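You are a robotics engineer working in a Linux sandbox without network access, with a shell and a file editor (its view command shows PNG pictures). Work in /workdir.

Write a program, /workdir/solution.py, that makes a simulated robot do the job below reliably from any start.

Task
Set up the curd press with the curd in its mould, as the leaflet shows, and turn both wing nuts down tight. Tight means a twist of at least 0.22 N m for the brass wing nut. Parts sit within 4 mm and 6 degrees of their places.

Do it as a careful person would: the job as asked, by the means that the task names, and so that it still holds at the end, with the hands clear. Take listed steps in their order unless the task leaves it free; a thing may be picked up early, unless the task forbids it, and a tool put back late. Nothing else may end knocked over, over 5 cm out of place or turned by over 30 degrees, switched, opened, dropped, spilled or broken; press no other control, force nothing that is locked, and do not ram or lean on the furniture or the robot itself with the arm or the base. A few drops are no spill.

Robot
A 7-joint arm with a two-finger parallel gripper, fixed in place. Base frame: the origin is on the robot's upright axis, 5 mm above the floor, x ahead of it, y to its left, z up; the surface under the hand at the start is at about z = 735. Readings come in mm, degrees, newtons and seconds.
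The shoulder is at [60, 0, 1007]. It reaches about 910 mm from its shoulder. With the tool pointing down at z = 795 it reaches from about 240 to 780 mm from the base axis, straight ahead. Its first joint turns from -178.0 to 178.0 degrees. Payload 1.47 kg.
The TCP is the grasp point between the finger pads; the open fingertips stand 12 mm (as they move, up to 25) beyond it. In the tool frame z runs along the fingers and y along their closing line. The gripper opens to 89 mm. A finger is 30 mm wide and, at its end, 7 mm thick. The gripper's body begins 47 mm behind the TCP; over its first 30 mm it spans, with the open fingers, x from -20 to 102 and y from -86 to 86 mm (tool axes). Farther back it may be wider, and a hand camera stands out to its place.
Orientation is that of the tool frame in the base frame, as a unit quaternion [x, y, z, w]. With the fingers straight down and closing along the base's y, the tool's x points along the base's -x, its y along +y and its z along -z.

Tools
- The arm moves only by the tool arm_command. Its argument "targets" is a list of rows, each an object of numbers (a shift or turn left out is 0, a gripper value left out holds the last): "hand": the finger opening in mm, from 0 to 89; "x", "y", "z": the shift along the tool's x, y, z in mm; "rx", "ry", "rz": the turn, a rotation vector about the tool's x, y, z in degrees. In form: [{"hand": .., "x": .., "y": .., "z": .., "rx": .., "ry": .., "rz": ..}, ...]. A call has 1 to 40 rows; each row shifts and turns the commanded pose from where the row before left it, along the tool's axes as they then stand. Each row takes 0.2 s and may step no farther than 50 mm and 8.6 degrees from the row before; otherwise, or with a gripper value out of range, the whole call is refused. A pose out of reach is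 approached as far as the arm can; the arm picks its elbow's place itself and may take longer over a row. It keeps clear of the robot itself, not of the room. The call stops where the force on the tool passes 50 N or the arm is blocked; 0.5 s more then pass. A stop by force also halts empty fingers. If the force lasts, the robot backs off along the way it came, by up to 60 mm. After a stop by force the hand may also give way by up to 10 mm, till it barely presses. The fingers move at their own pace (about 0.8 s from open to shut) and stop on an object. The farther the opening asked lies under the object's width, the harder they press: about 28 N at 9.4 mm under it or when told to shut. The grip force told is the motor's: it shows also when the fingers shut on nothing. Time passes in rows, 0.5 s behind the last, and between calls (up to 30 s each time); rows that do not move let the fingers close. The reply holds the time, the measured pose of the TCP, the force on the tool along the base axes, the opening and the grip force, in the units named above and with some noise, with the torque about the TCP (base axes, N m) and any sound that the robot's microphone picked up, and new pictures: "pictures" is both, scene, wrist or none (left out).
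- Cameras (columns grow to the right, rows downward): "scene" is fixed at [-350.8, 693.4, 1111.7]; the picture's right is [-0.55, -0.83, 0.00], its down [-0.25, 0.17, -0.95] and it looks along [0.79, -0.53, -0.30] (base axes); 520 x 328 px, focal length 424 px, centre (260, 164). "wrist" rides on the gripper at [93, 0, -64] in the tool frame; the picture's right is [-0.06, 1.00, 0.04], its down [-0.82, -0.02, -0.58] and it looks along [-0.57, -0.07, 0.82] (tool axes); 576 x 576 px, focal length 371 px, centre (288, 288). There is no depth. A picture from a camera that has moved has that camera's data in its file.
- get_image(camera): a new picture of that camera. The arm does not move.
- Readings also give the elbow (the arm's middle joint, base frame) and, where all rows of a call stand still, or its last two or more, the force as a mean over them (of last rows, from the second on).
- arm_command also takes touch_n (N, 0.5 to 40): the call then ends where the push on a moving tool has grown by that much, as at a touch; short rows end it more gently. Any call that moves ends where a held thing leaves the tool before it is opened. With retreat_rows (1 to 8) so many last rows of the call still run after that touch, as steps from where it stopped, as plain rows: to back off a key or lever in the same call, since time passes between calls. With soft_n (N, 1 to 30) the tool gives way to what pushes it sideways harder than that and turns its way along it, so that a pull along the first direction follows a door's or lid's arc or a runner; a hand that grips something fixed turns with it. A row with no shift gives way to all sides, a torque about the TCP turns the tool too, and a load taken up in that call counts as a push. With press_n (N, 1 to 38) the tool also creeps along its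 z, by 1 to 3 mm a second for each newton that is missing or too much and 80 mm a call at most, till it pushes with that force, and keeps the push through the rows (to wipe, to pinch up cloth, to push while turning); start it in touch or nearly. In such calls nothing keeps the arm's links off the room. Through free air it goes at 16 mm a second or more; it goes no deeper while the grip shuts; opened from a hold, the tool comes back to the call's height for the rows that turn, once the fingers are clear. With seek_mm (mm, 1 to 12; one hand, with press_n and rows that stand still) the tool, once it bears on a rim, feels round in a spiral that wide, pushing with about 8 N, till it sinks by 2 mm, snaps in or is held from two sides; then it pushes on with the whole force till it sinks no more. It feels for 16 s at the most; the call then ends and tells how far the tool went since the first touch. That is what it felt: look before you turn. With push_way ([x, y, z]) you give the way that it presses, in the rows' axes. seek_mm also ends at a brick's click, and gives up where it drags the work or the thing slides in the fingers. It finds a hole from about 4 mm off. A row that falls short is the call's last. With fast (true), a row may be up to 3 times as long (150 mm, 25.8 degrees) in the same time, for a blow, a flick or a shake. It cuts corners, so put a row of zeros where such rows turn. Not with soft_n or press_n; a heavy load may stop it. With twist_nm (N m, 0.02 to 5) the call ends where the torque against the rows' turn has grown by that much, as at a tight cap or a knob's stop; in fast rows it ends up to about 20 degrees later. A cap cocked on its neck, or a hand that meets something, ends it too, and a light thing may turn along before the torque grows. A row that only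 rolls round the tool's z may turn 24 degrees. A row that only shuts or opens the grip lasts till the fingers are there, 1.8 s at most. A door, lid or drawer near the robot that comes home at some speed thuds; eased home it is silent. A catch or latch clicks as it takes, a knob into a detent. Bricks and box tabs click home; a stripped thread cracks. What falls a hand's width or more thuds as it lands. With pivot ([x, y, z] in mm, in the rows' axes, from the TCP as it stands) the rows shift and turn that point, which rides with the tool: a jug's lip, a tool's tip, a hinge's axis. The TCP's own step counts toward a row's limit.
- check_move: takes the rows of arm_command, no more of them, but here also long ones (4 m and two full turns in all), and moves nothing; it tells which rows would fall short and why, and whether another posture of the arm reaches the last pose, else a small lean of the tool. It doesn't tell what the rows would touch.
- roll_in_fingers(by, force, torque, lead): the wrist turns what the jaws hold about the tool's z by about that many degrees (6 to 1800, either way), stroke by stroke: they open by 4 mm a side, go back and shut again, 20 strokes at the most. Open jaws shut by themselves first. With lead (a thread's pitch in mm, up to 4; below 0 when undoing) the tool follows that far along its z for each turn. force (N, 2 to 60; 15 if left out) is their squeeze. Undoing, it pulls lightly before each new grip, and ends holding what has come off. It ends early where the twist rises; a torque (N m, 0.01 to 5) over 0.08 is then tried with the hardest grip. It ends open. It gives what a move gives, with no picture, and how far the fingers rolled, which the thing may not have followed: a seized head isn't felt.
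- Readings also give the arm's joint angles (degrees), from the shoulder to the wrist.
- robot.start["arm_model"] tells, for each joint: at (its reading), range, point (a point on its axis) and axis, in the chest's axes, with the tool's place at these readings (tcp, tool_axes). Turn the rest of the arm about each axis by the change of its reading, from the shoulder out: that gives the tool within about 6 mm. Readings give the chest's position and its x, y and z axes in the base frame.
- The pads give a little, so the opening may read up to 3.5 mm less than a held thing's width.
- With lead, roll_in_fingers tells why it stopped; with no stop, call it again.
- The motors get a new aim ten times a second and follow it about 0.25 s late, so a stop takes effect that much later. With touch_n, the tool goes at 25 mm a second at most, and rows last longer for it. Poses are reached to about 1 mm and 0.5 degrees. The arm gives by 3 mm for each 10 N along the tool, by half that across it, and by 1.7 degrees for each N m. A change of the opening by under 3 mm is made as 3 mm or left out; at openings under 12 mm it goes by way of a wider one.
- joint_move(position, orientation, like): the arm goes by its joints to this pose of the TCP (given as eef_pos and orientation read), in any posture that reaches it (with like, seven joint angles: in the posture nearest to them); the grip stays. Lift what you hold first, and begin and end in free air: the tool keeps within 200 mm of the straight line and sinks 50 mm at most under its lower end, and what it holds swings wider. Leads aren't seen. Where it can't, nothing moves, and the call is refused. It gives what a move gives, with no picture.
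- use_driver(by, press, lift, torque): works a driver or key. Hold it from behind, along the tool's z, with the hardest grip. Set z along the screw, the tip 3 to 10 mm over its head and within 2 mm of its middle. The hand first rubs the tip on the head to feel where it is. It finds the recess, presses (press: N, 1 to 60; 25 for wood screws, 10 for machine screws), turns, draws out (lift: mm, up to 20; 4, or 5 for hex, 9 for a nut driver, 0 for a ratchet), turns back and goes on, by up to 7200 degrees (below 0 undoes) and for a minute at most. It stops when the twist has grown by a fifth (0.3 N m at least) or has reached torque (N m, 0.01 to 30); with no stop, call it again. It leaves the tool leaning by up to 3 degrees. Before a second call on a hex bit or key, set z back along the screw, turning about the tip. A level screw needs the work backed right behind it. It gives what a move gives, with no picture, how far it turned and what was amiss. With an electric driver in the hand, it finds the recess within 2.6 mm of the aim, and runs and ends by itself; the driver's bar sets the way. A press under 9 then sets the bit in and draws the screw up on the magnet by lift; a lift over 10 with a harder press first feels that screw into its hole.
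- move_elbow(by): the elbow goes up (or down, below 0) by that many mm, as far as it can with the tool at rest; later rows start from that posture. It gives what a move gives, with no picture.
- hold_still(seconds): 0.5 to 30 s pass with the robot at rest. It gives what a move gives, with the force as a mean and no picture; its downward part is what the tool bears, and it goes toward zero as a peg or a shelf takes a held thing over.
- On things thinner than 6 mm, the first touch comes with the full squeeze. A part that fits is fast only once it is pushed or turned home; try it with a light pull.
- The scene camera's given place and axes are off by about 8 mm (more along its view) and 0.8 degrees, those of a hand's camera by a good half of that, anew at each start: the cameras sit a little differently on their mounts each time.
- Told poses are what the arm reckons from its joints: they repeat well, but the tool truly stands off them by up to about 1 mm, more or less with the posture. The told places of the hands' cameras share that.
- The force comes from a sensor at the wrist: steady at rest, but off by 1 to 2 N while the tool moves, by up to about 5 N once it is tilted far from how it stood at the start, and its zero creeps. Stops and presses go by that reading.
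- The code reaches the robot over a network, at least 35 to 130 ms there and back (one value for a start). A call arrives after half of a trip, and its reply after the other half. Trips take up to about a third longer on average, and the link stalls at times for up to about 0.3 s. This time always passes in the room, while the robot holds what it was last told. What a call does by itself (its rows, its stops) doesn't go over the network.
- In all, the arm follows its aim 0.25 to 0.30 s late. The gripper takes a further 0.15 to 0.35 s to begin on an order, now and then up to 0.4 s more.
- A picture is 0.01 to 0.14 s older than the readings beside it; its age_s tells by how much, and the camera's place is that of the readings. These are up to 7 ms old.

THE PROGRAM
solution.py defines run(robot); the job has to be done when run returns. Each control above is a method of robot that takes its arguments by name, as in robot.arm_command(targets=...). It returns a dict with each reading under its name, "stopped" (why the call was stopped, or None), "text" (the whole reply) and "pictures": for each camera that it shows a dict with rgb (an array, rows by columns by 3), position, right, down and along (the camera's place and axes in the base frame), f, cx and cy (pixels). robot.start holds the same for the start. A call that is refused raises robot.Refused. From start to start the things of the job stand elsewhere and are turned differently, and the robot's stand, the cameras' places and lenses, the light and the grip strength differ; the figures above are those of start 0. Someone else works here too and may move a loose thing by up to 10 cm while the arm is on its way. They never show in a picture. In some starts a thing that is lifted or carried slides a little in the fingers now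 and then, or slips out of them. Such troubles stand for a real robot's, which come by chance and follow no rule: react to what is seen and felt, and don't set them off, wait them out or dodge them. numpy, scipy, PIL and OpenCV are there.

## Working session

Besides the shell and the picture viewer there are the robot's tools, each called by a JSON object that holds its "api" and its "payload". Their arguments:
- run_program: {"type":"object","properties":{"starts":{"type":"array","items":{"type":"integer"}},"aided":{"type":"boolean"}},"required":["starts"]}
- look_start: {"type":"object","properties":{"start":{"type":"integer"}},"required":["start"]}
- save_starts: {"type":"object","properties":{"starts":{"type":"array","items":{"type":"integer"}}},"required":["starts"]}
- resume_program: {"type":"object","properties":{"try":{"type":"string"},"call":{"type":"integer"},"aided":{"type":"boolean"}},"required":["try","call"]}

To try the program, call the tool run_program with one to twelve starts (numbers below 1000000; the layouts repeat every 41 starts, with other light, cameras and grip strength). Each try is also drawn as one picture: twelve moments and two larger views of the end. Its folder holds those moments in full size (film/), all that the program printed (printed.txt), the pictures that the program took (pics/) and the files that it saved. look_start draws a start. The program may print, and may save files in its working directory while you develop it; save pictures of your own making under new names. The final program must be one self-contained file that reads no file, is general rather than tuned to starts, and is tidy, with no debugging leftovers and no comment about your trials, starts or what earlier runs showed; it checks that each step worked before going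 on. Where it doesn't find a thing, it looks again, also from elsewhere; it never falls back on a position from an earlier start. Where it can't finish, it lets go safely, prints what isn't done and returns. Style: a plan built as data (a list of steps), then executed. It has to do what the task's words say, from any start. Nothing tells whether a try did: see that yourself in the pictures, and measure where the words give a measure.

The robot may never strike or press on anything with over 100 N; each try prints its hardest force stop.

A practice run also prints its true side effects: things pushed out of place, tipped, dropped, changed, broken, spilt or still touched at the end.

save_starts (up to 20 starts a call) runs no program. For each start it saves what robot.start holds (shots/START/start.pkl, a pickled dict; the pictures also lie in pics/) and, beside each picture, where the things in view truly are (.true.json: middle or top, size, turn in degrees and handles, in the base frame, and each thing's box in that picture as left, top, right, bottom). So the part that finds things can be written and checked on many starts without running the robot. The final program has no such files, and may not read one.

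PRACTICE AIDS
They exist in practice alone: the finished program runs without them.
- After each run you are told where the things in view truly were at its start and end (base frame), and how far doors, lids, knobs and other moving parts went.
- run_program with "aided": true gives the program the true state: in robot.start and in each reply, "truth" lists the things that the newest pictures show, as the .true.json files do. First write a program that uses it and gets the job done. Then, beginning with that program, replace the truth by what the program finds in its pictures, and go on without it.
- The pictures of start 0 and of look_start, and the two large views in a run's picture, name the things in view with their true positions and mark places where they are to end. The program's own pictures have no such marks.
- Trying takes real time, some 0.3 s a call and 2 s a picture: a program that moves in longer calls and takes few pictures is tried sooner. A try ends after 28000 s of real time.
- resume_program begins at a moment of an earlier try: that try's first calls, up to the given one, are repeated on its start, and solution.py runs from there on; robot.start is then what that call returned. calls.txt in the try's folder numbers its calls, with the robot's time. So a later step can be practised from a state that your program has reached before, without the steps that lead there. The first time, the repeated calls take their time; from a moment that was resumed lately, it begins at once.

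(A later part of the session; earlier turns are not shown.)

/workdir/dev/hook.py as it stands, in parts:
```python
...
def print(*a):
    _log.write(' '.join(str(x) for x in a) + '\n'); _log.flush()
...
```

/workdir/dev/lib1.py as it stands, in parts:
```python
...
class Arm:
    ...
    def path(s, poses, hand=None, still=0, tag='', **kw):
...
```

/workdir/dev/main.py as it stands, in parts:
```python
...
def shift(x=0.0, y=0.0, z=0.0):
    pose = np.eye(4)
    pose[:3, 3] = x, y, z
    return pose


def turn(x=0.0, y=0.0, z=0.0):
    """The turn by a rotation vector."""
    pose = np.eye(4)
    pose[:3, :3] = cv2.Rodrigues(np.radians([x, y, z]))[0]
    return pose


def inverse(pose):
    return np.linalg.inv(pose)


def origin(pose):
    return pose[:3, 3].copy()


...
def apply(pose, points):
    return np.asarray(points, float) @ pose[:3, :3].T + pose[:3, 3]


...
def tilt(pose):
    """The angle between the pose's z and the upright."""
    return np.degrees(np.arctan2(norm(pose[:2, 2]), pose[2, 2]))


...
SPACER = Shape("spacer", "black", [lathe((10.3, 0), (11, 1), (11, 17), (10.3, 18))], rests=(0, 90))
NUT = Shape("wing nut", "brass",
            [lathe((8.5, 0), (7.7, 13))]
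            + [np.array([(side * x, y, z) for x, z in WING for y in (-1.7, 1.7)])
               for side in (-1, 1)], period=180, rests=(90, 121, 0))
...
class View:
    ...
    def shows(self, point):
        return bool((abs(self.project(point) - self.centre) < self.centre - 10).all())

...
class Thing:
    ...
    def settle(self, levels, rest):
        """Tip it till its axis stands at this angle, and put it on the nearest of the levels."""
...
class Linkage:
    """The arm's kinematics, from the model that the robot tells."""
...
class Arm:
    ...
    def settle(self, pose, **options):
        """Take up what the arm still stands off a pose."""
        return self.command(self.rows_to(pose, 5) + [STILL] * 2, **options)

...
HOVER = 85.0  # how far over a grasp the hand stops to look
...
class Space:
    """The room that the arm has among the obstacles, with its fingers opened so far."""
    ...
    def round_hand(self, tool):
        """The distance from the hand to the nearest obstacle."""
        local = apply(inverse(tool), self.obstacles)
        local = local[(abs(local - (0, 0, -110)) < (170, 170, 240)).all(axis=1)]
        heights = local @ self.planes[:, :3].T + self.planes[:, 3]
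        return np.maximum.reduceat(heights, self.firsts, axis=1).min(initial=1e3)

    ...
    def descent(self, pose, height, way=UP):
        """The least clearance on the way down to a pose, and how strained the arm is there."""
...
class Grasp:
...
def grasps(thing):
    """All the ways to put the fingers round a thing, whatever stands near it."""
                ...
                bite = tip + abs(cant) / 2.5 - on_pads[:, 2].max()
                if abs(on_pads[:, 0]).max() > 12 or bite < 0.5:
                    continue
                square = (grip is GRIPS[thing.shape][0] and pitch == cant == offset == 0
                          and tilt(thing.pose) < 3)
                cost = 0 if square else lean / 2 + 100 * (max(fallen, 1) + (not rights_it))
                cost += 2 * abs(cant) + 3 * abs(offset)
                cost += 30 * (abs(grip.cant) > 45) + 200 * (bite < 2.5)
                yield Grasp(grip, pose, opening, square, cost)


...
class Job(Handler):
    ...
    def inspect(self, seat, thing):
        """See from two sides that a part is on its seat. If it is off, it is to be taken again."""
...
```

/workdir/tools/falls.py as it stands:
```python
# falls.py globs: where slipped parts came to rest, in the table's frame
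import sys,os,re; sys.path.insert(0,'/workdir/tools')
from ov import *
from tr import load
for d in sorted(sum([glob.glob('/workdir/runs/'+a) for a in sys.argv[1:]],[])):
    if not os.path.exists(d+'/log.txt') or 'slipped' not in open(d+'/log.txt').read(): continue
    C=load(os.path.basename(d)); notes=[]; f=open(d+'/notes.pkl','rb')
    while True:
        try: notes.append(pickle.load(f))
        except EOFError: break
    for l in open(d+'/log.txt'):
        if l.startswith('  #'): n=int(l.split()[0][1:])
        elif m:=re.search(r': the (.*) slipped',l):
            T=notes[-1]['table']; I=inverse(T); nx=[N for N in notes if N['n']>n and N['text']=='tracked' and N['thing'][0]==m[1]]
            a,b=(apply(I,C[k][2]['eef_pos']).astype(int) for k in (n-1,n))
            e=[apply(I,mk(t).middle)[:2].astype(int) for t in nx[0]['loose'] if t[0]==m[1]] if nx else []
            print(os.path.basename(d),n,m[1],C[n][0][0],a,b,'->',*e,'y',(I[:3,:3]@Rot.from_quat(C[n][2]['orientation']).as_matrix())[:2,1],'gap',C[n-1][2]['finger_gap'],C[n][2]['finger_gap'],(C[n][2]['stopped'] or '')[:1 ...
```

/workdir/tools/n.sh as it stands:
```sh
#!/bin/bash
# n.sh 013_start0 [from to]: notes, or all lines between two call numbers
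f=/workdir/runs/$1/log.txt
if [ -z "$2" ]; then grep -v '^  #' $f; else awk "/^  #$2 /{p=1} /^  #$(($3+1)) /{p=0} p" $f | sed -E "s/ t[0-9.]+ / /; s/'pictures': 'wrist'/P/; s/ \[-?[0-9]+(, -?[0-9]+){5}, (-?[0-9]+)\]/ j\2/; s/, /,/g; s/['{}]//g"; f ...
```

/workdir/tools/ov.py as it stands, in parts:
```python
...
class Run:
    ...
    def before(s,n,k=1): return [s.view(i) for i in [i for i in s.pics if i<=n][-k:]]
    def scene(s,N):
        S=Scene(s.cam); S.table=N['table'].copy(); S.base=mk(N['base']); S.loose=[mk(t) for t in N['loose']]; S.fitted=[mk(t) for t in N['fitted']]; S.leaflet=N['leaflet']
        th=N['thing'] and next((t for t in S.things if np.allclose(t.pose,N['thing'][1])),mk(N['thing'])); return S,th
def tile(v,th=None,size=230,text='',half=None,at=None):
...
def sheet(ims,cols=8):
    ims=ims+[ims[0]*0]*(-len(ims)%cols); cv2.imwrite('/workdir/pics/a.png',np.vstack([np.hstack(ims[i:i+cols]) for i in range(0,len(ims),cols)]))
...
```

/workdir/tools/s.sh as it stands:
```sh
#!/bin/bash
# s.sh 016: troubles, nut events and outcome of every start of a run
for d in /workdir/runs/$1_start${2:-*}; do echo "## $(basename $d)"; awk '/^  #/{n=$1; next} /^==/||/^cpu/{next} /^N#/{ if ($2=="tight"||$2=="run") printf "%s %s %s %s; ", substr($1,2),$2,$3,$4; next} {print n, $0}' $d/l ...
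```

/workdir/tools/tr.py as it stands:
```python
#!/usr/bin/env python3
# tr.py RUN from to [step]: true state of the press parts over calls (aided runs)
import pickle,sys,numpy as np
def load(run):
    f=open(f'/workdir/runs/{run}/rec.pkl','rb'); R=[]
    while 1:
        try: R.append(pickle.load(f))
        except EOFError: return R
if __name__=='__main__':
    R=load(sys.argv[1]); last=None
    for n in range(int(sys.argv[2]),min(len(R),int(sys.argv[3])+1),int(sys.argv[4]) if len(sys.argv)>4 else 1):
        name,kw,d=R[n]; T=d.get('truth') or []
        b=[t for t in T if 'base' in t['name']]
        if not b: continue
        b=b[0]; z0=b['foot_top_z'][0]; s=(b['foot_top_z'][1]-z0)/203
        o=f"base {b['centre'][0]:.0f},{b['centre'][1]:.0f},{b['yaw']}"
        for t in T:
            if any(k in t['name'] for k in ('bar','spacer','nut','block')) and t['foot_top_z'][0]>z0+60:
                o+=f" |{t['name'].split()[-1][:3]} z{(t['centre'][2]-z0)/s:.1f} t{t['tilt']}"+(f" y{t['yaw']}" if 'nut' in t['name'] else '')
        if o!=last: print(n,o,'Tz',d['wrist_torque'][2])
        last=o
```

{"api": "run_program", "payload": {"starts": [205,213,215,216,217,218,220,222]}}

```text
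start 205: the program ran to its end; ended at 2379 s after 1051 calls; force stops 0; side effects: none; picture: runs/034_start205/film.png
truly, at the start (base frame, mm): curd press base middle [465.0, 148.0, 836.0], turned -56.0 degrees; steel drip dish middle [274.0, 255.0, 746.0], turned -45.0 degrees; white mould middle [264.0, 520.0, 774.0], turned -77.0 degrees; round curd middle [199.0, 385.0, 756.0], turned 13.0 degrees; blue follower disc middle [147.0, 494.0, 754.0], turned -144.0 degrees; wooden pusher block middle [388.0, 22.0, 758.0], turned -149.0 degrees; pressure bar middle [580.0, -82.0, 744.0], turned 114.0 degrees; black spacer middle [613.0, -316.0, 744.0], turned 164.0 degrees; black spacer middle [539.0, -115.0, 744.0], turned 30.0 degrees; brass wing nut middle [715.0, -78.0, 743.0], turned 116.0 degrees; brass wing nut middle [562.0, -192.0, 743.0], turned -107.0 degrees
truly, at the end (base frame, mm): curd press base middle [465.0, 148.0, 836.0], turned -56.0 degrees; steel drip dish middle [464.0, 148.0, 786.0], turned 108.0 degrees; white mould middle [465.0, 148.0, 812.0], turned -171.0 degrees; wooden pusher block middle [466.0, 147.0, 860.0], turned -27.0 degrees; pressure bar middle [465.0, 148.0, 892.0], turned 124.0 degrees; black spacer middle [417.0, 220.0, 910.0], turned -171.0 degrees; black spacer middle [512.0, 78.0, 910.0], turned 79.0 degrees; brass wing nut middle [512.0, 78.0, 932.0], turned 106.0 degrees
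truly, parts that move: baking counter top first drawer slides from 0 (shut) to 435 (open) mm: 0 at the start, 0 to 0 on the way, 0 at the end; baking counter second first drawer slides from 0 (shut) to 435 (open) mm: 0 at the start, 0 to 0 on the way, 0 at the end

start 213: the program ran to its end; ended at 1625 s after 591 calls; force stops 0; side effects: none; picture: runs/034_start213/film.png
truly, at the start (base frame, mm): curd press base middle [300.0, 302.0, 836.0], turned -26.0 degrees; steel drip dish middle [94.0, 415.0, 746.0], turned 123.0 degrees; white mould middle [-5.0, 612.0, 768.0], turned -49.0 degrees; round curd middle [196.0, 510.0, 756.0], turned -49.0 degrees; blue follower disc middle [624.0, 99.0, 754.0], turned 4.0 degrees; wooden pusher block middle [-32.0, 438.0, 758.0], turned 43.0 degrees; pressure bar middle [638.0, 250.0, 744.0], turned -119.0 degrees; black spacer middle [565.0, 231.0, 744.0], turned 61.0 degrees; black spacer middle [760.0, 200.0, 744.0], turned 137.0 degrees; brass wing nut middle [473.0, 234.0, 743.0], turned 20.0 degrees; brass wing nut middle [434.0, 178.0, 743.0], turned 59.0 degrees; leaflet middle [495.0, 548.0, 866.0], turned -28.0 degrees
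truly, at the end (base frame, mm): curd press base middle [299.0, 301.0, 836.0], turned -26.0 degrees; steel drip dish middle [299.0, 302.0, 785.0], turned 105.0 degrees; white mould middle [299.0, 302.0, 811.0], turned -124.0 degrees; blue follower disc middle [300.0, 302.0, 843.0], turned 51.0 degrees; wooden pusher block middle [299.0, 301.0, 859.0], turned -45.0 degrees; pressure bar middle [299.0, 300.0, 891.0], turned 154.0 degrees; black spacer middle [377.0, 264.0, 909.0], turned 55.0 degrees; black spacer middle [222.0, 337.0, 909.0], turned 32.0 degrees; brass wing nut middle [222.0, 338.0, 929.0], turned 119.0 degrees; brass wing nut middle [376.0, 264.0, 930.0], turned -27.0 degrees; leaflet middle [495.0, 548.0, 866.0], turned -28.0 degrees

start 215: the program ran to its end; ended at 1977 s after 808 calls; force stops 0; side effects: none; picture: runs/034_start215/film.png
truly, at the start (base frame, mm): curd press base middle [505.0, 253.0, 837.0], turned 112.0 degrees; steel drip dish middle [272.0, 373.0, 749.0], turned -51.0 degrees; white mould middle [666.0, 120.0, 770.0], turned -18.0 degrees; round curd middle [233.0, 618.0, 759.0], turned 59.0 degrees; blue follower disc middle [160.0, 476.0, 757.0], turned 67.0 degrees; wooden pusher block middle [394.0, 474.0, 761.0], turned -43.0 degrees; pressure bar middle [798.0, 52.0, 747.0], turned 69.0 degrees; black spacer middle [687.0, 218.0, 747.0], turned 14.0 degrees; black spacer middle [748.0, -161.0, 747.0], turned 154.0 degrees; brass wing nut middle [727.0, -83.0, 747.0], turned 98.0 degrees; brass wing nut middle [654.0, -48.0, 747.0], turned 79.0 degrees
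truly, at the end (base frame, mm): curd press base middle [504.0, 252.0, 837.0], turned 111.0 degrees; steel drip dish middle [505.0, 253.0, 787.0], turned 88.0 degrees; white mould middle [504.0, 254.0, 812.0], turned 111.0 degrees; blue follower disc middle [504.0, 253.0, 843.0], turned 71.0 degrees; wooden pusher block middle [504.0, 252.0, 859.0], turned 14.0 degrees; pressure bar middle [504.0, 253.0, 890.0], turned 111.0 degrees; black spacer middle [533.0, 175.0, 908.0], turned 118.0 degrees; black spacer middle [474.0, 329.0, 907.0], turned 113.0 degrees; brass wing nut middle [474.0, 329.0, 927.0], turned 178.0 degrees; brass wing nut middle [534.0, 175.0, 927.0], turned -17.0 degrees; leaflet middle [723.0, 408.0, 870.0], turned -50.0 degrees
truly, parts that move: pod machine lid turns from 0 (shut) to 95 (open) degrees: -0 at the start, -0 to -0 on the way, -0 at the end; baking counter top first drawer slides from 0 (shut) to 435 (open) mm: 0 at the start, 0 to 0 on the way, 0 at the end; baking counter second first drawer slides from 0 (shut) to 435 (open) mm: 0 at the start, 0 to 0 on the way, 0 at the end

start 216: the program ran to its end; ended at 1686 s after 664 calls; force stops 0; side effects: none; picture: runs/034_start216/film.png
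truly, at the start (base frame, mm): curd press base middle [387.0, 401.0, 846.0], turned -149.0 degrees; steel drip dish middle [160.0, 629.0, 756.0], turned 106.0 degrees; white mould middle [359.0, 607.0, 778.0], turned 66.0 degrees; round curd middle [284.0, 696.0, 771.0], turned 177.0 degrees; blue follower disc middle [523.0, 26.0, 764.0], turned -11.0 degrees; wooden pusher block middle [387.0, 777.0, 768.0], turned 175.0 degrees; pressure bar middle [547.0, 134.0, 754.0], turned -61.0 degrees; black spacer middle [569.0, 342.0, 754.0], turned 56.0 degrees; black spacer middle [656.0, 195.0, 754.0], turned -87.0 degrees; brass wing nut middle [398.0, 212.0, 753.0], turned -93.0 degrees; brass wing nut middle [720.0, 100.0, 753.0], turned -32.0 degrees; leaflet middle [653.0, 516.0, 867.0], turned -57.0 degrees
truly, at the end (base frame, mm): curd press base middle [387.0, 401.0, 846.0], turned -149.0 degrees; steel drip dish middle [387.0, 400.0, 795.0], turned 151.0 degrees; white mould middle [387.0, 400.0, 821.0], turned 86.0 degrees; blue follower disc middle [387.0, 401.0, 853.0], turned 39.0 degrees; wooden pusher block middle [387.0, 401.0, 869.0], turned -178.0 degrees; pressure bar middle [387.0, 401.0, 901.0], turned 31.0 degrees; black spacer middle [459.0, 445.0, 919.0], turned 151.0 degrees; black spacer middle [314.0, 357.0, 919.0], turned -47.0 degrees; brass wing nut middle [460.0, 444.0, 939.0], turned 99.0 degrees; brass wing nut middle [314.0, 357.0, 939.0], turned 11.0 degrees; leaflet middle [653.0, 516.0, 867.0], turned -57.0 degrees; small slate board middle [298.0, 704.0, 747.0], turned -72.0 degrees
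truly, parts that move: baking counter top first drawer slides from 0 (shut) to 435 (open) mm: 0 at the start, 0 to 0 on the way, 0 at the end

start 217: the program ran to its end; ended at 1677 s after 646 calls; force stops 0; side effects: none; picture: runs/034_start217/film.png
truly, at the start (base frame, mm): curd press base middle [446.0, -1.0, 854.0], turned -87.0 degrees; steel drip dish middle [364.0, 213.0, 757.0], turned 17.0 degrees; white mould middle [329.0, 351.0, 780.0], turned -129.0 degrees; round curd middle [476.0, 250.0, 768.0], turned -39.0 degrees; blue follower disc middle [335.0, 474.0, 765.0], turned -86.0 degrees; wooden pusher block middle [602.0, 120.0, 770.0], turned -10.0 degrees; pressure bar middle [574.0, -301.0, 755.0], turned -21.0 degrees; black spacer middle [409.0, -250.0, 755.0], turned 12.0 degrees; black spacer middle [607.0, 4.0, 755.0], turned 88.0 degrees; brass wing nut middle [433.0, -191.0, 754.0], turned -169.0 degrees; brass wing nut middle [590.0, -153.0, 754.0], turned -120.0 degrees; leaflet middle [753.0, 102.0, 876.0], turned -80.0 degrees
truly, at the end (base frame, mm): curd press base middle [443.0, -2.0, 854.0], turned -88.0 degrees; steel drip dish middle [443.0, -2.0, 799.0], turned -12.0 degrees; white mould middle [444.0, -2.0, 827.0], turned 131.0 degrees; blue follower disc middle [444.0, -2.0, 862.0], turned 159.0 degrees; wooden pusher block middle [445.0, -2.0, 879.0], turned -73.0 degrees; pressure bar middle [444.0, -2.0, 913.0], turned -88.0 degrees; black spacer middle [446.0, -94.0, 933.0], turned 95.0 degrees; black spacer middle [440.0, 89.0, 933.0], turned -176.0 degrees; brass wing nut middle [440.0, 89.0, 955.0], turned 26.0 degrees; brass wing nut middle [446.0, -94.0, 955.0], turned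 -6.0 degrees; leaflet middle [753.0, 102.0, 876.0], turned -80.0 degrees

start 218: the program ran to its end; ended at 2098 s after 851 calls; force stops 0; side effects: none; picture: runs/034_start218/film.png
truly, at the start (base frame, mm): curd press base middle [462.0, 325.0, 848.0], turned 139.0 degrees; steel drip dish middle [166.0, 398.0, 754.0], turned -141.0 degrees; white mould middle [268.0, 481.0, 776.0], turned 28.0 degrees; round curd middle [62.0, 468.0, 764.0], turned 80.0 degrees; blue follower disc middle [189.0, 655.0, 768.0], turned -49.0 degrees; wooden pusher block middle [486.0, 120.0, 766.0], turned -164.0 degrees; pressure bar middle [710.0, 155.0, 751.0], turned 109.0 degrees; black spacer middle [604.0, 202.0, 751.0], turned -47.0 degrees; black spacer middle [653.0, 42.0, 751.0], turned 62.0 degrees; brass wing nut middle [598.0, 75.0, 751.0], turned -111.0 degrees; brass wing nut middle [357.0, 221.0, 751.0], turned -107.0 degrees; leaflet middle [574.0, 541.0, 871.0], turned -41.0 degrees; small slate board middle [221.0, 659.0, 745.0], turned -10.0 degrees
truly, at the end (base frame, mm): curd press base middle [462.0, 325.0, 848.0], turned 138.0 degrees; steel drip dish middle [461.0, 325.0, 795.0], turned -39.0 degrees; white mould middle [461.0, 324.0, 822.0], turned -53.0 degrees; blue follower disc middle [462.0, 324.0, 855.0], turned -130.0 degrees; wooden pusher block middle [462.0, 324.0, 871.0], turned 153.0 degrees; pressure bar middle [463.0, 325.0, 905.0], turned 138.0 degrees; black spacer middle [397.0, 384.0, 923.0], turned 57.0 degrees; black spacer middle [527.0, 266.0, 923.0], turned 98.0 degrees; brass wing nut middle [528.0, 266.0, 945.0], turned 169.0 degrees; brass wing nut middle [396.0, 384.0, 945.0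], turned -138.0 degrees; leaflet middle [574.0, 541.0, 871.0], turned -41.0 degrees

start 220: the program ran to its end; ended at 1965 s after 799 calls; force stops 0; side effects: none; picture: runs/034_start220/film.png
truly, at the start (base frame, mm): curd press base middle [415.0, 351.0, 849.0], turned -50.0 degrees; steel drip dish middle [338.0, 554.0, 756.0], turned 160.0 degrees; white mould middle [184.0, 469.0, 779.0], turned 162.0 degrees; round curd middle [257.0, 679.0, 772.0], turned -64.0 degrees; blue follower disc middle [594.0, 173.0, 764.0], turned -18.0 degrees; wooden pusher block middle [98.0, 587.0, 768.0], turned 54.0 degrees; pressure bar middle [788.0, 277.0, 754.0], turned -36.0 degrees; black spacer middle [743.0, 9.0, 754.0], turned 77.0 degrees; black spacer middle [690.0, 117.0, 754.0], turned 99.0 degrees; brass wing nut middle [605.0, 398.0, 753.0], turned 92.0 degrees; brass wing nut middle [618.0, 77.0, 753.0], turned -93.0 degrees; yellow mug middle [892.0, -216.0, 958.0], turned -61.0 degrees
truly, at the end (base frame, mm): curd press base middle [415.0, 351.0, 849.0], turned -50.0 degrees; steel drip dish middle [414.0, 352.0, 797.0], turned -170.0 degrees; white mould middle [413.0, 352.0, 823.0], turned 128.0 degrees; blue follower disc middle [413.0, 352.0, 856.0], turned 46.0 degrees; wooden pusher block middle [413.0, 352.0, 872.0], turned 60.0 degrees; pressure bar middle [415.0, 352.0, 905.0], turned 130.0 degrees; black spacer middle [359.0, 418.0, 924.0], turned -9.0 degrees; black spacer middle [471.0, 285.0, 923.0], turned 109.0 degrees; brass wing nut middle [359.0, 418.0, 945.0], turned -152.0 degrees; brass wing nut middle [471.0, 284.0, 944.0], turned -163.0 degrees; leaflet middle [619.0, 583.0, 875.0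], turned -40.0 degrees; small slate board middle [245.0, 672.0, 748.0], turned -16.0 degrees
truly, parts that move: baking counter top first drawer slides from 0 (shut) to 435 (open) mm: 0 at the start, 0 to 0 on the way, 0 at the end; baking counter second first drawer slides from 0 (shut) to 435 (open) mm: 0 at the start, 0 to 0 on the way, 0 at the end

start 222: the program ran to its end; ended at 1795 s after 719 calls; force stops 0; side effects: none; picture: runs/034_start222/film.png
truly, at the start (base frame, mm): curd press base middle [450.0, 373.0, 830.0], turned -20.0 degrees; steel drip dish middle [199.0, 471.0, 742.0], turned -25.0 degrees; white mould middle [133.0, 583.0, 764.0], turned -38.0 degrees; round curd middle [551.0, 151.0, 752.0], turned -24.0 degrees; blue follower disc middle [149.0, 748.0, 750.0], turned 17.0 degrees; wooden pusher block middle [317.0, 694.0, 760.0], turned 65.0 degrees; pressure bar middle [680.0, 148.0, 740.0], turned -133.0 degrees; black spacer middle [712.0, 22.0, 740.0], turned -178.0 degrees; black spacer middle [621.0, 271.0, 740.0], turned 63.0 degrees; brass wing nut middle [739.0, -28.0, 740.0], turned -3.0 degrees; brass wing nut middle [630.0, 202.0, 740.0], turned 115.0 degrees; leaflet middle [651.0, 521.0, 857.0], turned -40.0 degrees
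truly, at the end (base frame, mm): curd press base middle [449.0, 370.0, 830.0], turned -21.0 degrees; steel drip dish middle [448.0, 370.0, 780.0], turned 149.0 degrees; white mould middle [448.0, 370.0, 805.0], turned -108.0 degrees; blue follower disc middle [448.0, 371.0, 836.0], turned -47.0 degrees; wooden pusher block middle [448.0, 371.0, 852.0], turned 22.0 degrees; pressure bar middle [448.0, 371.0, 883.0], turned 159.0 degrees; black spacer middle [525.0, 341.0, 900.0], turned 98.0 degrees; black spacer middle [372.0, 400.0, 900.0], turned -9.0 degrees; brass wing nut middle [372.0, 399.0, 920.0], turned 146.0 degrees; brass wing nut middle [525.0, 340.0, 920.0], turned -103.0 degrees; leaflet middle [651.0, 521.0, 857.0], turned -40.0 degrees; small slate board middle [318.0, 685.0, 735.0], turned 5.0 degrees
truly, parts that move: pod machine lid turns from 0 (shut) to 95 (open) degrees: -0 at the start, -0 to -0 on the way, -0 at the end; baking counter top first drawer slides from 0 (shut) to 435 (open) mm: 0 at the start, 0 to 0 on the way, 0 at the end; baking counter second first drawer slides from 0 (shut) to 435 (open) mm: 0 at the start, 0 to 0 on the way, 0 at the end
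```

```bash
cd /workdir && tools/s.sh 034 | sed -E 's/[0-9]+ run [0-9]+ -?[0-9.]+; //g' | cut -c1-170; for d in runs/034_*; do grep -E "^N#[0-9]+ tight" $d/log.txt | tail -3 | awk '{printf "%s/%s ",$3,$4}'; tail -2 $d/log.txt | head -1|cut -c1-30; done; python3 - <<'E'
import glob,cv2,numpy as np
print(sorted(glob.glob('/workdir/runs/034_start205/film/*'))[-4:], cv2.imread('/workdir/runs/034_start205/film.png').shape)
E
```

```text
## 034_start205
#208 slide bar over rods: pressure bar slipped out of fingers
#341 first nut: nut wasn't taken: fingers didn't get round it
##466 second nut: nut slipped out of fingers
#624 second nut: nut won't stand upright
#653 second nut: nut slipped out of fingers
#732 second nut: nut slipped out of fingers
#765 second nut: nut wasn't taken: fingers have no way to it
#798 second nut: nut wasn't taken: fingers have no way to it
#838 second nut: nut wasn't taken: it isn't where it was
#871 second nut: nut wasn't taken: fingers have no way to it
#919 second nut: nut wasn't taken: fingers have no way to it
#967 second nut: nut wasn't taken: fingers have no way to it
#1001 second nut: nut wasn't taken: fingers have no way to it
#1048 second nut: nut wasn't taken: fingers have no way to it
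#1051 Not done: second nut; run second nut down; tighten both nuts evenly; take hand away
## 034_start213
#######556 tight 2706 0.44; #578 tight 2819 0.58; #587 tight 2713 0.51; #591 DONE
## 034_start215
#71 stand mould in dish: mould wasn't taken: fingers didn't get round it
#218 set pusher block over knob: pusher block slipped out of fingers
##559 second nut: nut slipped out of fingers
#610 second nut: nut wasn't taken: fingers didn't shut on its width
##770 tight 2121 0.43; #794 tight 2176 0.46; #804 tight 2130 0.53; #808 DONE
## 034_start216
#107 curd in mould: curd slipped out of fingers
#239 slide bar over rods: pressure bar slipped out of fingers
#359 first nut: nut slipped out of fingers
###632 tight 1993 0.49; #651 tight 2085 0.47; #660 tight 2000 0.48; #664 DONE
## 034_start217
#166 set pusher block over knob: pusher block wasn't taken: fingers didn't get round it
#####595 tight 2444 0.5; #633 tight 2492 0.44; #642 tight 2452 0.49; #646 DONE
## 034_start218
#113 curd in mould: curd slipped out of fingers
#187 curd in mould: curd slipped out of fingers
#314 slide bar over rods: pressure bar slipped out of fingers
#488 first nut: nut slipped out of fingers
#####805 tight 2493 0.45; #836 tight 2529 0.48; #847 tight 2502 0.74; #851 DONE
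## 034_start220
#73 stand mould in dish: mould wasn't taken: fingers didn't get round it
##437 second nut: nut slipped out of fingers
#482 second nut: nut slipped out of fingers
#528 second nut: nut slipped out of fingers
#574 second nut: nut wasn't taken: fingers didn't shut on its width
###764 tight 2165 0.46; #786 tight 2288 0.64; #795 tight 2173 0.45; #799 DONE
## 034_start222
#63 drip dish in ring: drip dish sits off its seat
#134 stand mould in dish: mould sits off its seat
#324 first spacer: spacer slipped out of fingers
####686 tight 2177 0.62; #705 tight 2235 0.46; #715 tight 2185 0.67; #719 DONE
Not done: put on the second wi
2706/0.44 2819/0.58 2713/0.51 The press is set up and both w
2121/0.43 2176/0.46 2130/0.53 The press is set up and both w
1993/0.49 2085/0.47 2000/0.48 The press is set up and both w
2444/0.5 2492/0.44 2452/0.49 The press is set up and both w
2493/0.45 2529/0.48 2502/0.74 The press is set up and both w
2165/0.46 2288/0.64 2173/0.45 The press is set up and both w
2177/0.62 2235/0.46 2185/0.67 The press is set up and both w
['/workdir/runs/034_start205/film/08_1220s.png', '/workdir/runs/034_start205/film/09_1511s.png', '/workdir/runs/034_start205/film/10_1955s.png', '/workdir/runs/034_start205/film/11_2379s.png'] (1000, 1280, 3)
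```

View /workdir/runs/034_start205/film.png

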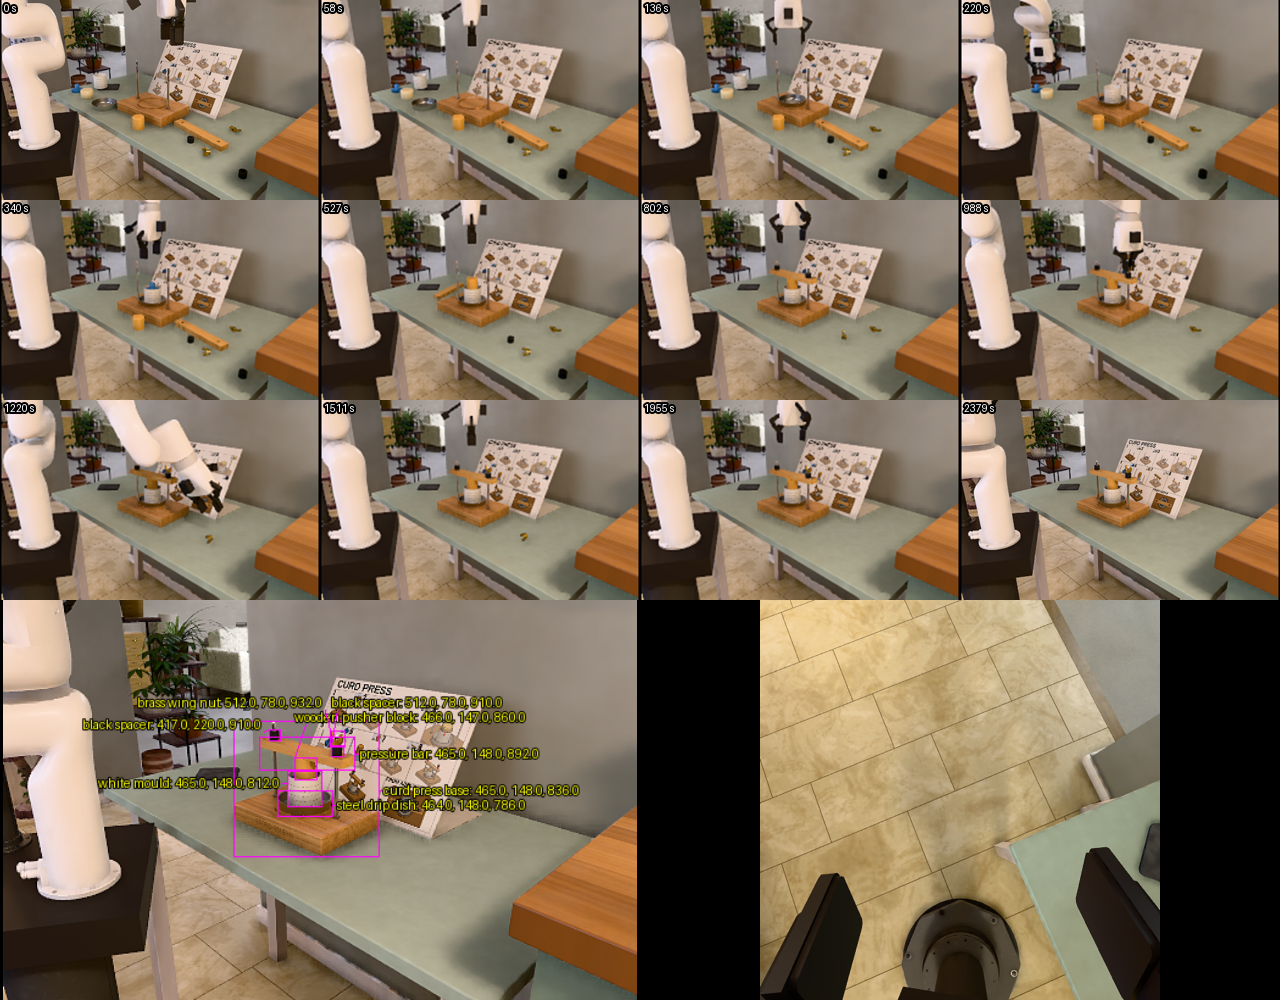

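```bash
cd /workdir; tools/n.sh 034_start205 | awk '/second wing nut$/{p=1} p' | grep -v "base press\|over rest\|gripped" | sed -E 's/put on the second wing nut: the wing nut//; s/wing nut//; s/ s [0-9.]+//' | head -24; python3 tools/falls.py '034_*' 2>&1 | cut -c10-150 | sed -E 's/ +/ /g; s/y \[[^]]*\]//; s/the held.*//; s/stopped in//'; python3 tools/ov.py 034_start205 '#(4[5-9].|[5-7]..) (tracked|doubt)' 1 180
```

```text
== put on the second 
N#461 tracked  [714.3 -78.4 743.9] foot 0.0 tilt 90 
 slipped out of the fingers
N#506 tracked  [726.8 -72.2 742.8] foot 0.0 tilt 121 
N#522 tracked  [601.7 -119.8 742.8] foot 0.0 tilt 121 
N#540 tracked  [587.5 -102.8 742.8] foot 0.0 tilt 121 
N#558 tracked  [587.1 -102.9 742.8] foot 0.0 tilt 121 
N#576 tracked  [587.9 -102.3 742.8] foot 0.0 tilt 121 
N#594 tracked  [588.5 -102.6 742.8] foot 0.0 tilt 121 
N#612 tracked  [588.6 -102.6 742.8] foot 0.0 tilt 121 
 won't stand upright
N#645 tracked  [590.1 -102.5 742.8] foot 0.0 tilt 121 
 slipped out of the fingers
N#693 tracked  [599. -36.3 743.9] foot 0.0 tilt 90 
N#709 tracked  [587.4 -116.4 743.9] foot 0.0 tilt 90 
N#725 tracked  [590.6 -102.6 746.9] foot 0.0 
 slipped out of the fingers
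N#765 doubt  [518.4 239.6 743.8] foot -0.1 tilt 90 
 wasn't taken: the fingers have no way to it
N#798 doubt  [423.4 197.3 828.7] foot 81.3 tilt 69 
 wasn't taken: the fingers have no way to it
N#838 doubt  [100.7 542.9 743.9] foot 0.0 tilt 90 
 wasn't taken: it isn't where it was
N#871 doubt  [518.8 240.7 741.] foot -2.9 tilt 90 
205 208 pressure bar a [ 19 270 27] [ 19 270 90] -> [ 19 268]  gap 36.0 24.5  row 5:
205 466 wing nut a [ 46 -321 26] [ 46 -321 82] -> [ 52 -321]  gap 43.1 31.6  row 4:
205 653 wing nut j [ -76 -279 115] [ -66 -287 113] -> [ -39 -226]  gap 15.2 12.4 
205 732 wing nut j [ -80 -279 289] [-33 -30 299] ->  gap 16.7 3.7 
215 218 pusher block a [-35 225 49] [-36 225 134] -> [-141 207]  gap 41.5 28.8  row 6:
215 559 wing nut j [-69 199 200] [-64 131 224] -> [ 43 146]  gap 16.3 3.1 
216 107 curd a [-131 208 124] [-131 208 124] -> [-124 203]  gap 53.5 53.5 
216 239 pressure bar j [-118 -296 290] [ -97 -112 291] -> [ -63 -157]  gap 36.0 24.1 
216 359 wing nut a [ -86 -287 110] [ -86 -288 101] -> [-206 -154] [-113 -279]  gap 43.0 30.8  row 4:
218 113 curd a [-204 395 290] [-204 395 290] -> [-199 448]  gap 55.7 55.7 
218 187 curd a [-73 277 135] [-73 277 135] -> [-41 288]  gap 55.7 55.7 
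218 314 pressure bar a [ -39 -278 28] [ -39 -278 100] -> [ -49 -314]  gap 38.9 25.5  row 6:
218 488 wing nut j [-69 270 289] [-42 79 290] -> [-221 9] [-61 141]  gap 17.7 5.3 
220 437 wing nut a [ 22 -110 27] [ 22 -109 106] -> [ 14 -109]  gap 44.4 32.0  row 6:
220 482 wing nut a [ 14 -108 29] [ 14 -109 109] -> [ 15 -109]  gap 17.2 4.8  row 6:
220 528 wing nut j [ 15 -110 114] [-12 -38 165] -> [ 56 -64]  gap 17.2 4.8 
222 324 spacer a [ -58 -217 29] [ -59 -216 111] -> [-183 -450] [ -68 -230]  gap 20.8 10.1  row 6:
```

View /workdir/pics/a.png

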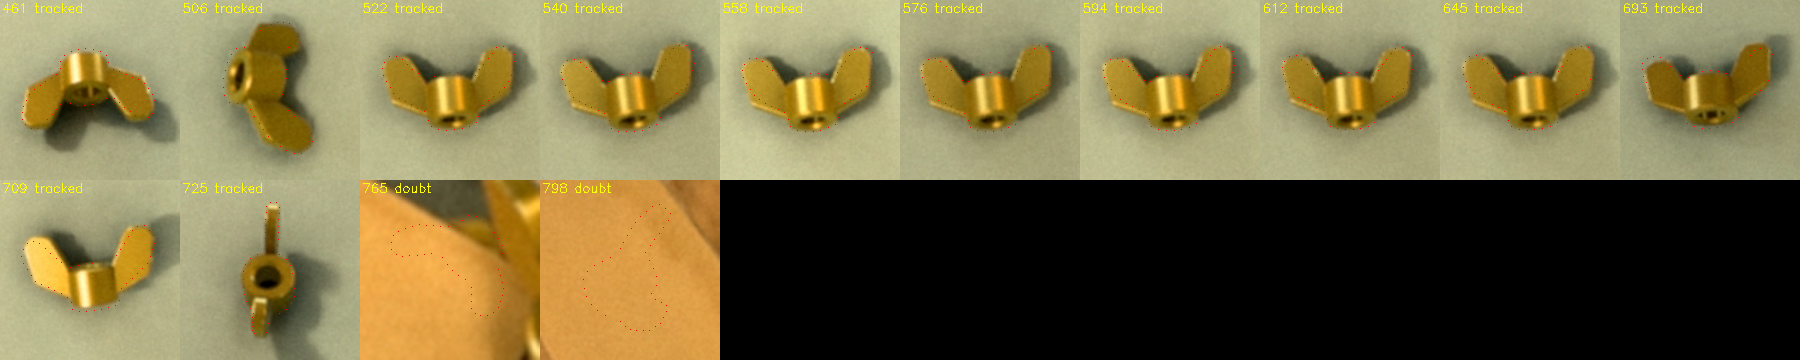

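```bash
cd /workdir && tools/n.sh 034_start205 540 553 | cut -c1-110; for a in "034_start216 97 104" "034_start218 101 110" "034_start218 176 184"; do tools/n.sh $a | sed -E 's/F \[[^,]*,[^,]*,/Fz /; s/Tz [^ ]* //; s/\[[^,]*,[^,]*,/z/; s/j-?[0-9]+//' | tr -d '\n'; echo; done; cat > /tmp/g.py <<'E'
import sys; sys.path.insert(0,'/workdir/tools')
from ov import *
R=Run('034_start205')
for N in R.notes:
    if 500<N['n']<730 and N['held'] and N['text'] in('gripped','over rest'):
        r=R.calls[N['n']][2]; T=shift(*r['eef_pos']); T[:3,:3]=Rot.from_quat(r['orientation']).as_matrix(); H=N['held'][1]
        print(N['n'],N['text'],'lean %.0f nut tilt %.0f'%(180-tilt(T),tilt(T@H)),'gap',r['finger_gap'],'axis in tool',H[:3,2],origin(H))
E
python3 /tmp/g.py | sed -n '1,6p;15,30p'
```

```text
 #540 a [573.4,-99.2,847.1] F [1.3,1.61,-1.74] Tz -0.24 gap 56.4 0.1 j0 P 
N#540 tracked wing nut [587.5 -102.8 742.8] foot 0.0 tilt 121 s 1.002 
 #541 j [581.5,-101.2,862.5] F [0.6,1.0,-1.8] Tz -0.08 gap 56.4 0.0 j41 
 #542 j [589.8,-103.1,847.0] F [0.0,0.0,-1.6] Tz 0.01 gap 56.4 0.0 j87 
 #543 a [590.1,-103.6,847.9] F [0.07,0.13,-1.45] Tz 0.01 gap 37.5 0.0 j87 
 #544 a [589.8,-103.4,759.8] F [0.2,-0.1,-1.3] Tz 0.0 gap 37.5 0.1 j87 touch_n: 4.0 
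 #545 a [590.1,-103.3,763.0] F [0.07,0.3,-1.62] Tz 0.01 gap 37.5 0.0 j87 P 
 #546 a [591.7,-103.6,766.2] F [0.11,0.14,2.05] Tz 0.0 gap 19.2 28.6 j87 
N#546 gripped held 
 #547 a [590.4,-103.0,847.9] F [-0.1,0.1,-2.1] Tz 0.0 gap 19.2 27.7 j87 
 #548 j [604.8,-105.3,847.3] F [-0.4,-0.9,-1.4] Tz -0.07 gap 19.2 27.8 j89 
N#548 over rest held 
 #549 a [604.8,-105.0,771.6] F [-0.5,-1.0,-1.5] Tz -0.09 gap 19.2 28.2 j89 touch_n: 4.0 
 #550 a [604.6,-106.0,764.1] F [-0.4,-1.0,-1.0] Tz -0.08 gap 19.2 28.0 j89 touch_n: 2.5 stopped in row 10: TOU
 #551 a [604.6,-105.9,765.6] F [-0.44,-1.05,0.64] Tz -0.08 gap 37.2 0.1 j89 
 #552 a [604.5,-105.4,848.5] F [-0.4,-1.1,-1.9] Tz -0.09 gap 37.2 0.0 j89 
 #553 a [604.7,-105.3,849.2] F [-0.42,-0.94,-1.57] Tz -0.09 gap 56.1 0.1 j89 
 #97 a z790.0] Fz -0.03] gap 53.2 2.1   #98 a z790.0] Fz 0.17] gap 53.2 2.7   #99 a z790.0] Fz 0.19] gap 53.2 2.8   #100 a z790.0] Fz 0.2] gap 53.2 2.1   #101 a z790.0] Fz 0.2] gap 53.2 3.0  N#101 gripped held  #102 a z875.5] Fz -1.9] gap 53.2 1.4   #103 j z869.2] Fz -0.5] gap 53.5 0.0  the held thing left the tool  #104 a z868.9] Fz -0.35] gap 53.5 0.0  
 #101 a z784.2] Fz 0.31] gap 80.7 0.0  P  #102 a z783.4] Fz 0.14] gap 61.6 0.2   #103 a z783.6] Fz 0.58] gap 56.4 1.8   #104 a z783.6] Fz 0.83] gap 56.4 1.5   #105 a z783.6] Fz 0.84] gap 56.4 1.7   #106 a z783.6] Fz 0.84] gap 56.4 1.3   #107 a z783.6] Fz 0.86] gap 56.4 0.7  N#107 gripped held  #108 a z869.2] Fz -1.4] gap 55.9 0.6   #109 j z1033.6] Fz -0.1] gap 55.7 0.1  heard: thud #110 a z1033.2] Fz 0.04] gap 55.7 0.0  stopped in row 1: the held thing left the tool 
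 #176 a z777.7] Fz 2.0] gap 62.1 0.0   #177 a z777.9] Fz 2.24] gap 56.8 0.9   #178 a z777.9] Fz 2.61] gap 56.8 1.5   #179 a z777.9] Fz 2.67] gap 56.8 0.9   #180 a z777.9] Fz 2.73] gap 56.8 1.4   #181 a z777.9] Fz 2.76] gap 56.8 1.4  N#181 gripped held  #182 a z862.1] Fz 1.0] gap 56.8 0.8   #183 j z878.2] Fz 0.8] gap 65.1 0.0  the held thing left the tool heard: thud #184 a z877.7] Fz 0.81] gap 55.7 0.0  
510 gripped lean 0 nut tilt 121 gap 19.5 axis in tool [ 0.  -0.9  0.5] [-0.7  7.4 16.1]
512 over rest lean 31 nut tilt 90 gap 19.5 axis in tool [ 0.  -0.9  0.5] [-0.7  7.4 16.1]
528 gripped lean 0 nut tilt 121 gap 19.5 axis in tool [ 0.  -0.9  0.5] [-0.3  7.4 17. ]
530 over rest lean 31 nut tilt 90 gap 19.5 axis in tool [ 0.  -0.9  0.5] [-0.3  7.4 17. ]
546 gripped lean 1 nut tilt 121 gap 19.2 axis in tool [0.  0.9 0.5] [-0.1 -7.4 17.5]
548 over rest lean 31 nut tilt 90 gap 19.2 axis in tool [0.  0.9 0.5] [-0.1 -7.4 17.5]
651 gripped lean 15 nut tilt 121 gap 15.5 axis in tool [ 0.1 -0.9  0.5] [ 1.9  7.4 19.9]
697 gripped lean 0 nut tilt 90 gap 43.1 axis in tool [-1.  0. -0.] [17.8  0.  17.7]
699 over rest lean 0 nut tilt 90 gap 43.1 axis in tool [-1.  0. -0.] [17.8  0.  17.7]
713 gripped lean 60 nut tilt 90 gap 43.1 axis in tool [-0.5  0.  -0.9] [-1.4 -0.  34.8]
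716 over rest lean 30 nut tilt 0 gap 43.1 axis in tool [-0.5  0.  -0.9] [-1.4 -0.  34.8]
729 gripped lean 0 nut tilt 0 gap 16.7 axis in tool [-0.  0. -1.] [-0.1  0.  28.7]
```

```bash
cd /workdir; cat > tools/rt.py <<'E'
# rt.py globs: grips on fallen parts (not the usual nut ones) and the rest they led to
import sys,os; sys.path.insert(0,'/workdir/tools')
from ov import *
from tr import load
for d in sorted(sum([glob.glob('/workdir/runs/'+a) for a in sys.argv[1:]],[])):
    if not os.path.exists(d+'/notes.pkl'): continue
    C=load(os.path.basename(d)); notes=[]; f=open(d+'/notes.pkl','rb')
    while True:
        try: notes.append(pickle.load(f))
        except EOFError: break
    out=[]; t=None
    for i,N in enumerate(notes):
        if N['text']=='tracked': t=tilt(N['thing'][1])
        if N['text']=='gripped' and N['held'][0]=='wing nut' and t>100:
            nx=[tilt(M['thing'][1]) for M in notes[i:] if M['text']=='tracked'][:1]
            out.append('%d-g%.0f->%s'%(t,C[N['n']][2]['finger_gap'],*(['%d'%nx[0]] if nx else ['?'])))
    if out: print(os.path.basename(d),*out)
E
python3 tools/rt.py '01[5-9]_*' '02*' '03*'
cat > /tmp/g.py <<'E'
import sys; sys.path.insert(0,'/workdir/tools')
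from ov import *
R=Run('034_start205'); N=[N for N in R.notes if N['n']==765][0]; S,th=R.scene(N); L=Linkage(R.calls[0][2])
I=inverse(S.base.pose); print(apply(I,th.middle),(I@th.pose)[:3,:3].T, 'leaflet',apply(I,S.leaflet[0]), 'robot',apply(I,np.zeros(3)))
o=[]
for g in grasps(th):
    sp=Space(L,S,g.opening,without=[th]); o.append((sp.round_hand(g.pose),g,sp))
o.sort(key=lambda x:-x[0])
for c,g,sp in o[:6]: print('%.1f'%c,g.grip.width,'lean %.0f'%(180-tilt(g.pose)),(I@g.pose)[:3,1],(I@g.pose)[:3,2],np.round(sp.descent(g.pose,HOVER),1))
sheet([tile(v,th,300,half=60) for v in R.before(765,9) if v.shows(th.middle)][:6],6)
E
python3 /tmp/g.py
```

```text
016_start22 121-g46->93
023_start5 121-g12->90
027_start31 121-g19->121 121-g19->121 121-g12->90
027_start36 121-g19->121 121-g12->90
034_start205 121-g20->121 121-g20->121 121-g19->121 121-g19->121 121-g20->121 121-g19->121 121-g20->121 121-g16->90
[ 45.7 -95.7   9.4] [[-1.   0.1  0. ]
 [-0.  -0.   1. ]
 [ 0.1  1.   0. ]] leaflet [[-231.5 -107.     0. ]
 [-241.6 -270.6  282. ]
 [ 175.5 -132.     0. ]
 [ 165.4 -295.6  282. ]] robot [ 137.5  467.9 -734.4]
3.1 43.3 lean 60 [-1.   0.1 -0. ] [ 0.1  0.9 -0.5] [-inf  inf]
3.1 43.3 lean 60 [ 1.  -0.1  0. ] [ 0.1  0.9 -0.5] [-inf  inf]
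2.8 43.3 lean 55 [-1.   0.1 -0. ] [ 0.1  0.8 -0.6] [-inf  inf]
2.8 43.3 lean 55 [ 1.  -0.1  0. ] [ 0.1  0.8 -0.6] [-inf  inf]
1.1 43.3 lean 60 [-1.   0.1 -0. ] [ 0.1  0.9 -0.5] [-inf  inf]
1.1 43.3 lean 60 [ 1.  -0.1  0. ] [ 0.1  0.9 -0.5] [-inf  inf]
```

View /workdir/pics/a.png

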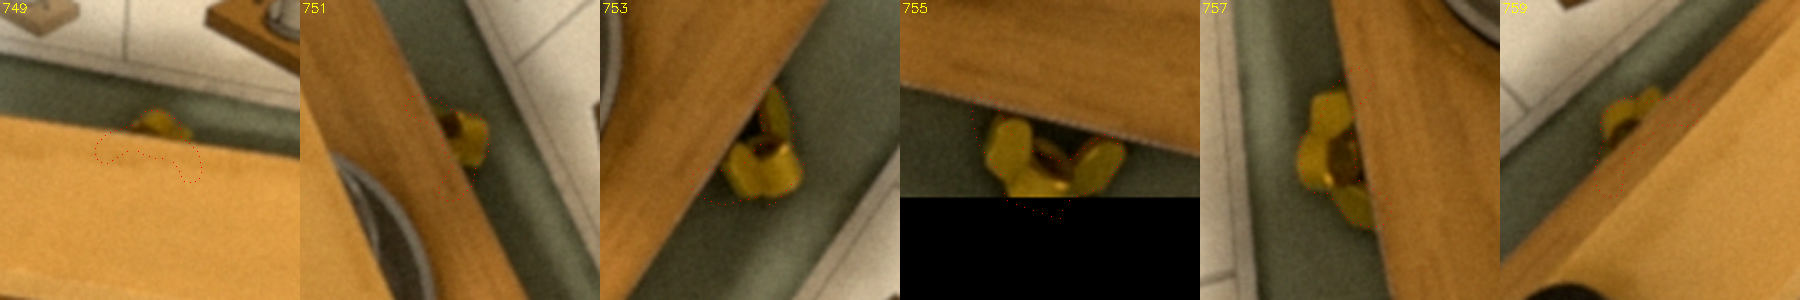

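```bash
cd /workdir && cat > /tmp/g.py <<'E'
import sys; sys.path.insert(0,'/workdir/tools')
from ov import *
import inspect
src=inspect.getsource(grasps).replace('yield Grasp(grip, pose, opening, square, cost)','yield (round(cost),grip.width,pitch,cant,offset,round(lean),round(float(bite),1))')
exec(src)
for sh,rest in ((NUT,90),(NUT,121),(SPACER,90)):
  for s in (.925,1.08):
    t=Thing(sh,turn(x=rest),s); t.settle([0],rest); g=sorted(set(grasps(t)))
    g=[x for x in g if x[3]==0 and x[4]==0]
    print(sh.name,rest,s,g[:3],'| thin',[x for x in g if x[-1]<2.5][:3])
E
python3 /tmp/g.py
```

```text
wing nut 90 0.925 [(130, 43.3, -30, 0, 0, 60, 3.9), (130, 43.3, 30, 0, 0, 60, 3.9), (200, 43.3, -90, 0, 0, 0, 5.9)] | thin [(410, 43.3, -110, 0, 0, 20, 2.1), (410, 43.3, -70, 0, 0, 20, 2.1), (410, 43.3, 70, 0, 0, 20, 2.1)]
wing nut 90 1.08 [(130, 43.3, -30, 0, 0, 60, 6.1), (130, 43.3, 30, 0, 0, 60, 6.1), (200, 43.3, -90, 0, 0, 0, 7.2)] | thin []
wing nut 121 0.925 [(230, 23.5, -180, 0, 0, 0, 6.2), (230, 23.5, 180, 0, 0, 0, 6.2), (232, 23.5, -175, 0, 0, 5, 5.0)] | thin [(400, 43.3, -120, 0, 0, 1, 1.2), (400, 43.3, 120, 0, 0, 1, 1.2), (402, 43.3, -125, 0, 0, 4, 0.5)]
wing nut 121 1.08 [(230, 23.5, -180, 0, 0, 0, 7.6), (230, 23.5, 180, 0, 0, 0, 7.6), (232, 23.5, -175, 0, 0, 5, 6.3)] | thin [(400, 43.3, -120, 0, 0, 1, 1.8), (400, 43.3, 120, 0, 0, 1, 1.8), (402, 43.3, -125, 0, 0, 4, 1.1)]
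spacer 90 0.925 [(130, 22, -30, 0, 0, 60, 3.4), (130, 22, 30, 0, 0, 60, 3.4), (200, 22, -90, 0, 0, 0, 8.2)] | thin []
spacer 90 1.08 [(130, 22, -30, 0, 0, 60, 5.2), (130, 22, 30, 0, 0, 60, 5.2), (200, 22, -90, 0, 0, 0, 9.0)] | thin [(330, 22, -30, 0, 0, 60, 1.4), (330, 22, 30, 0, 0, 60, 1.4)]
```

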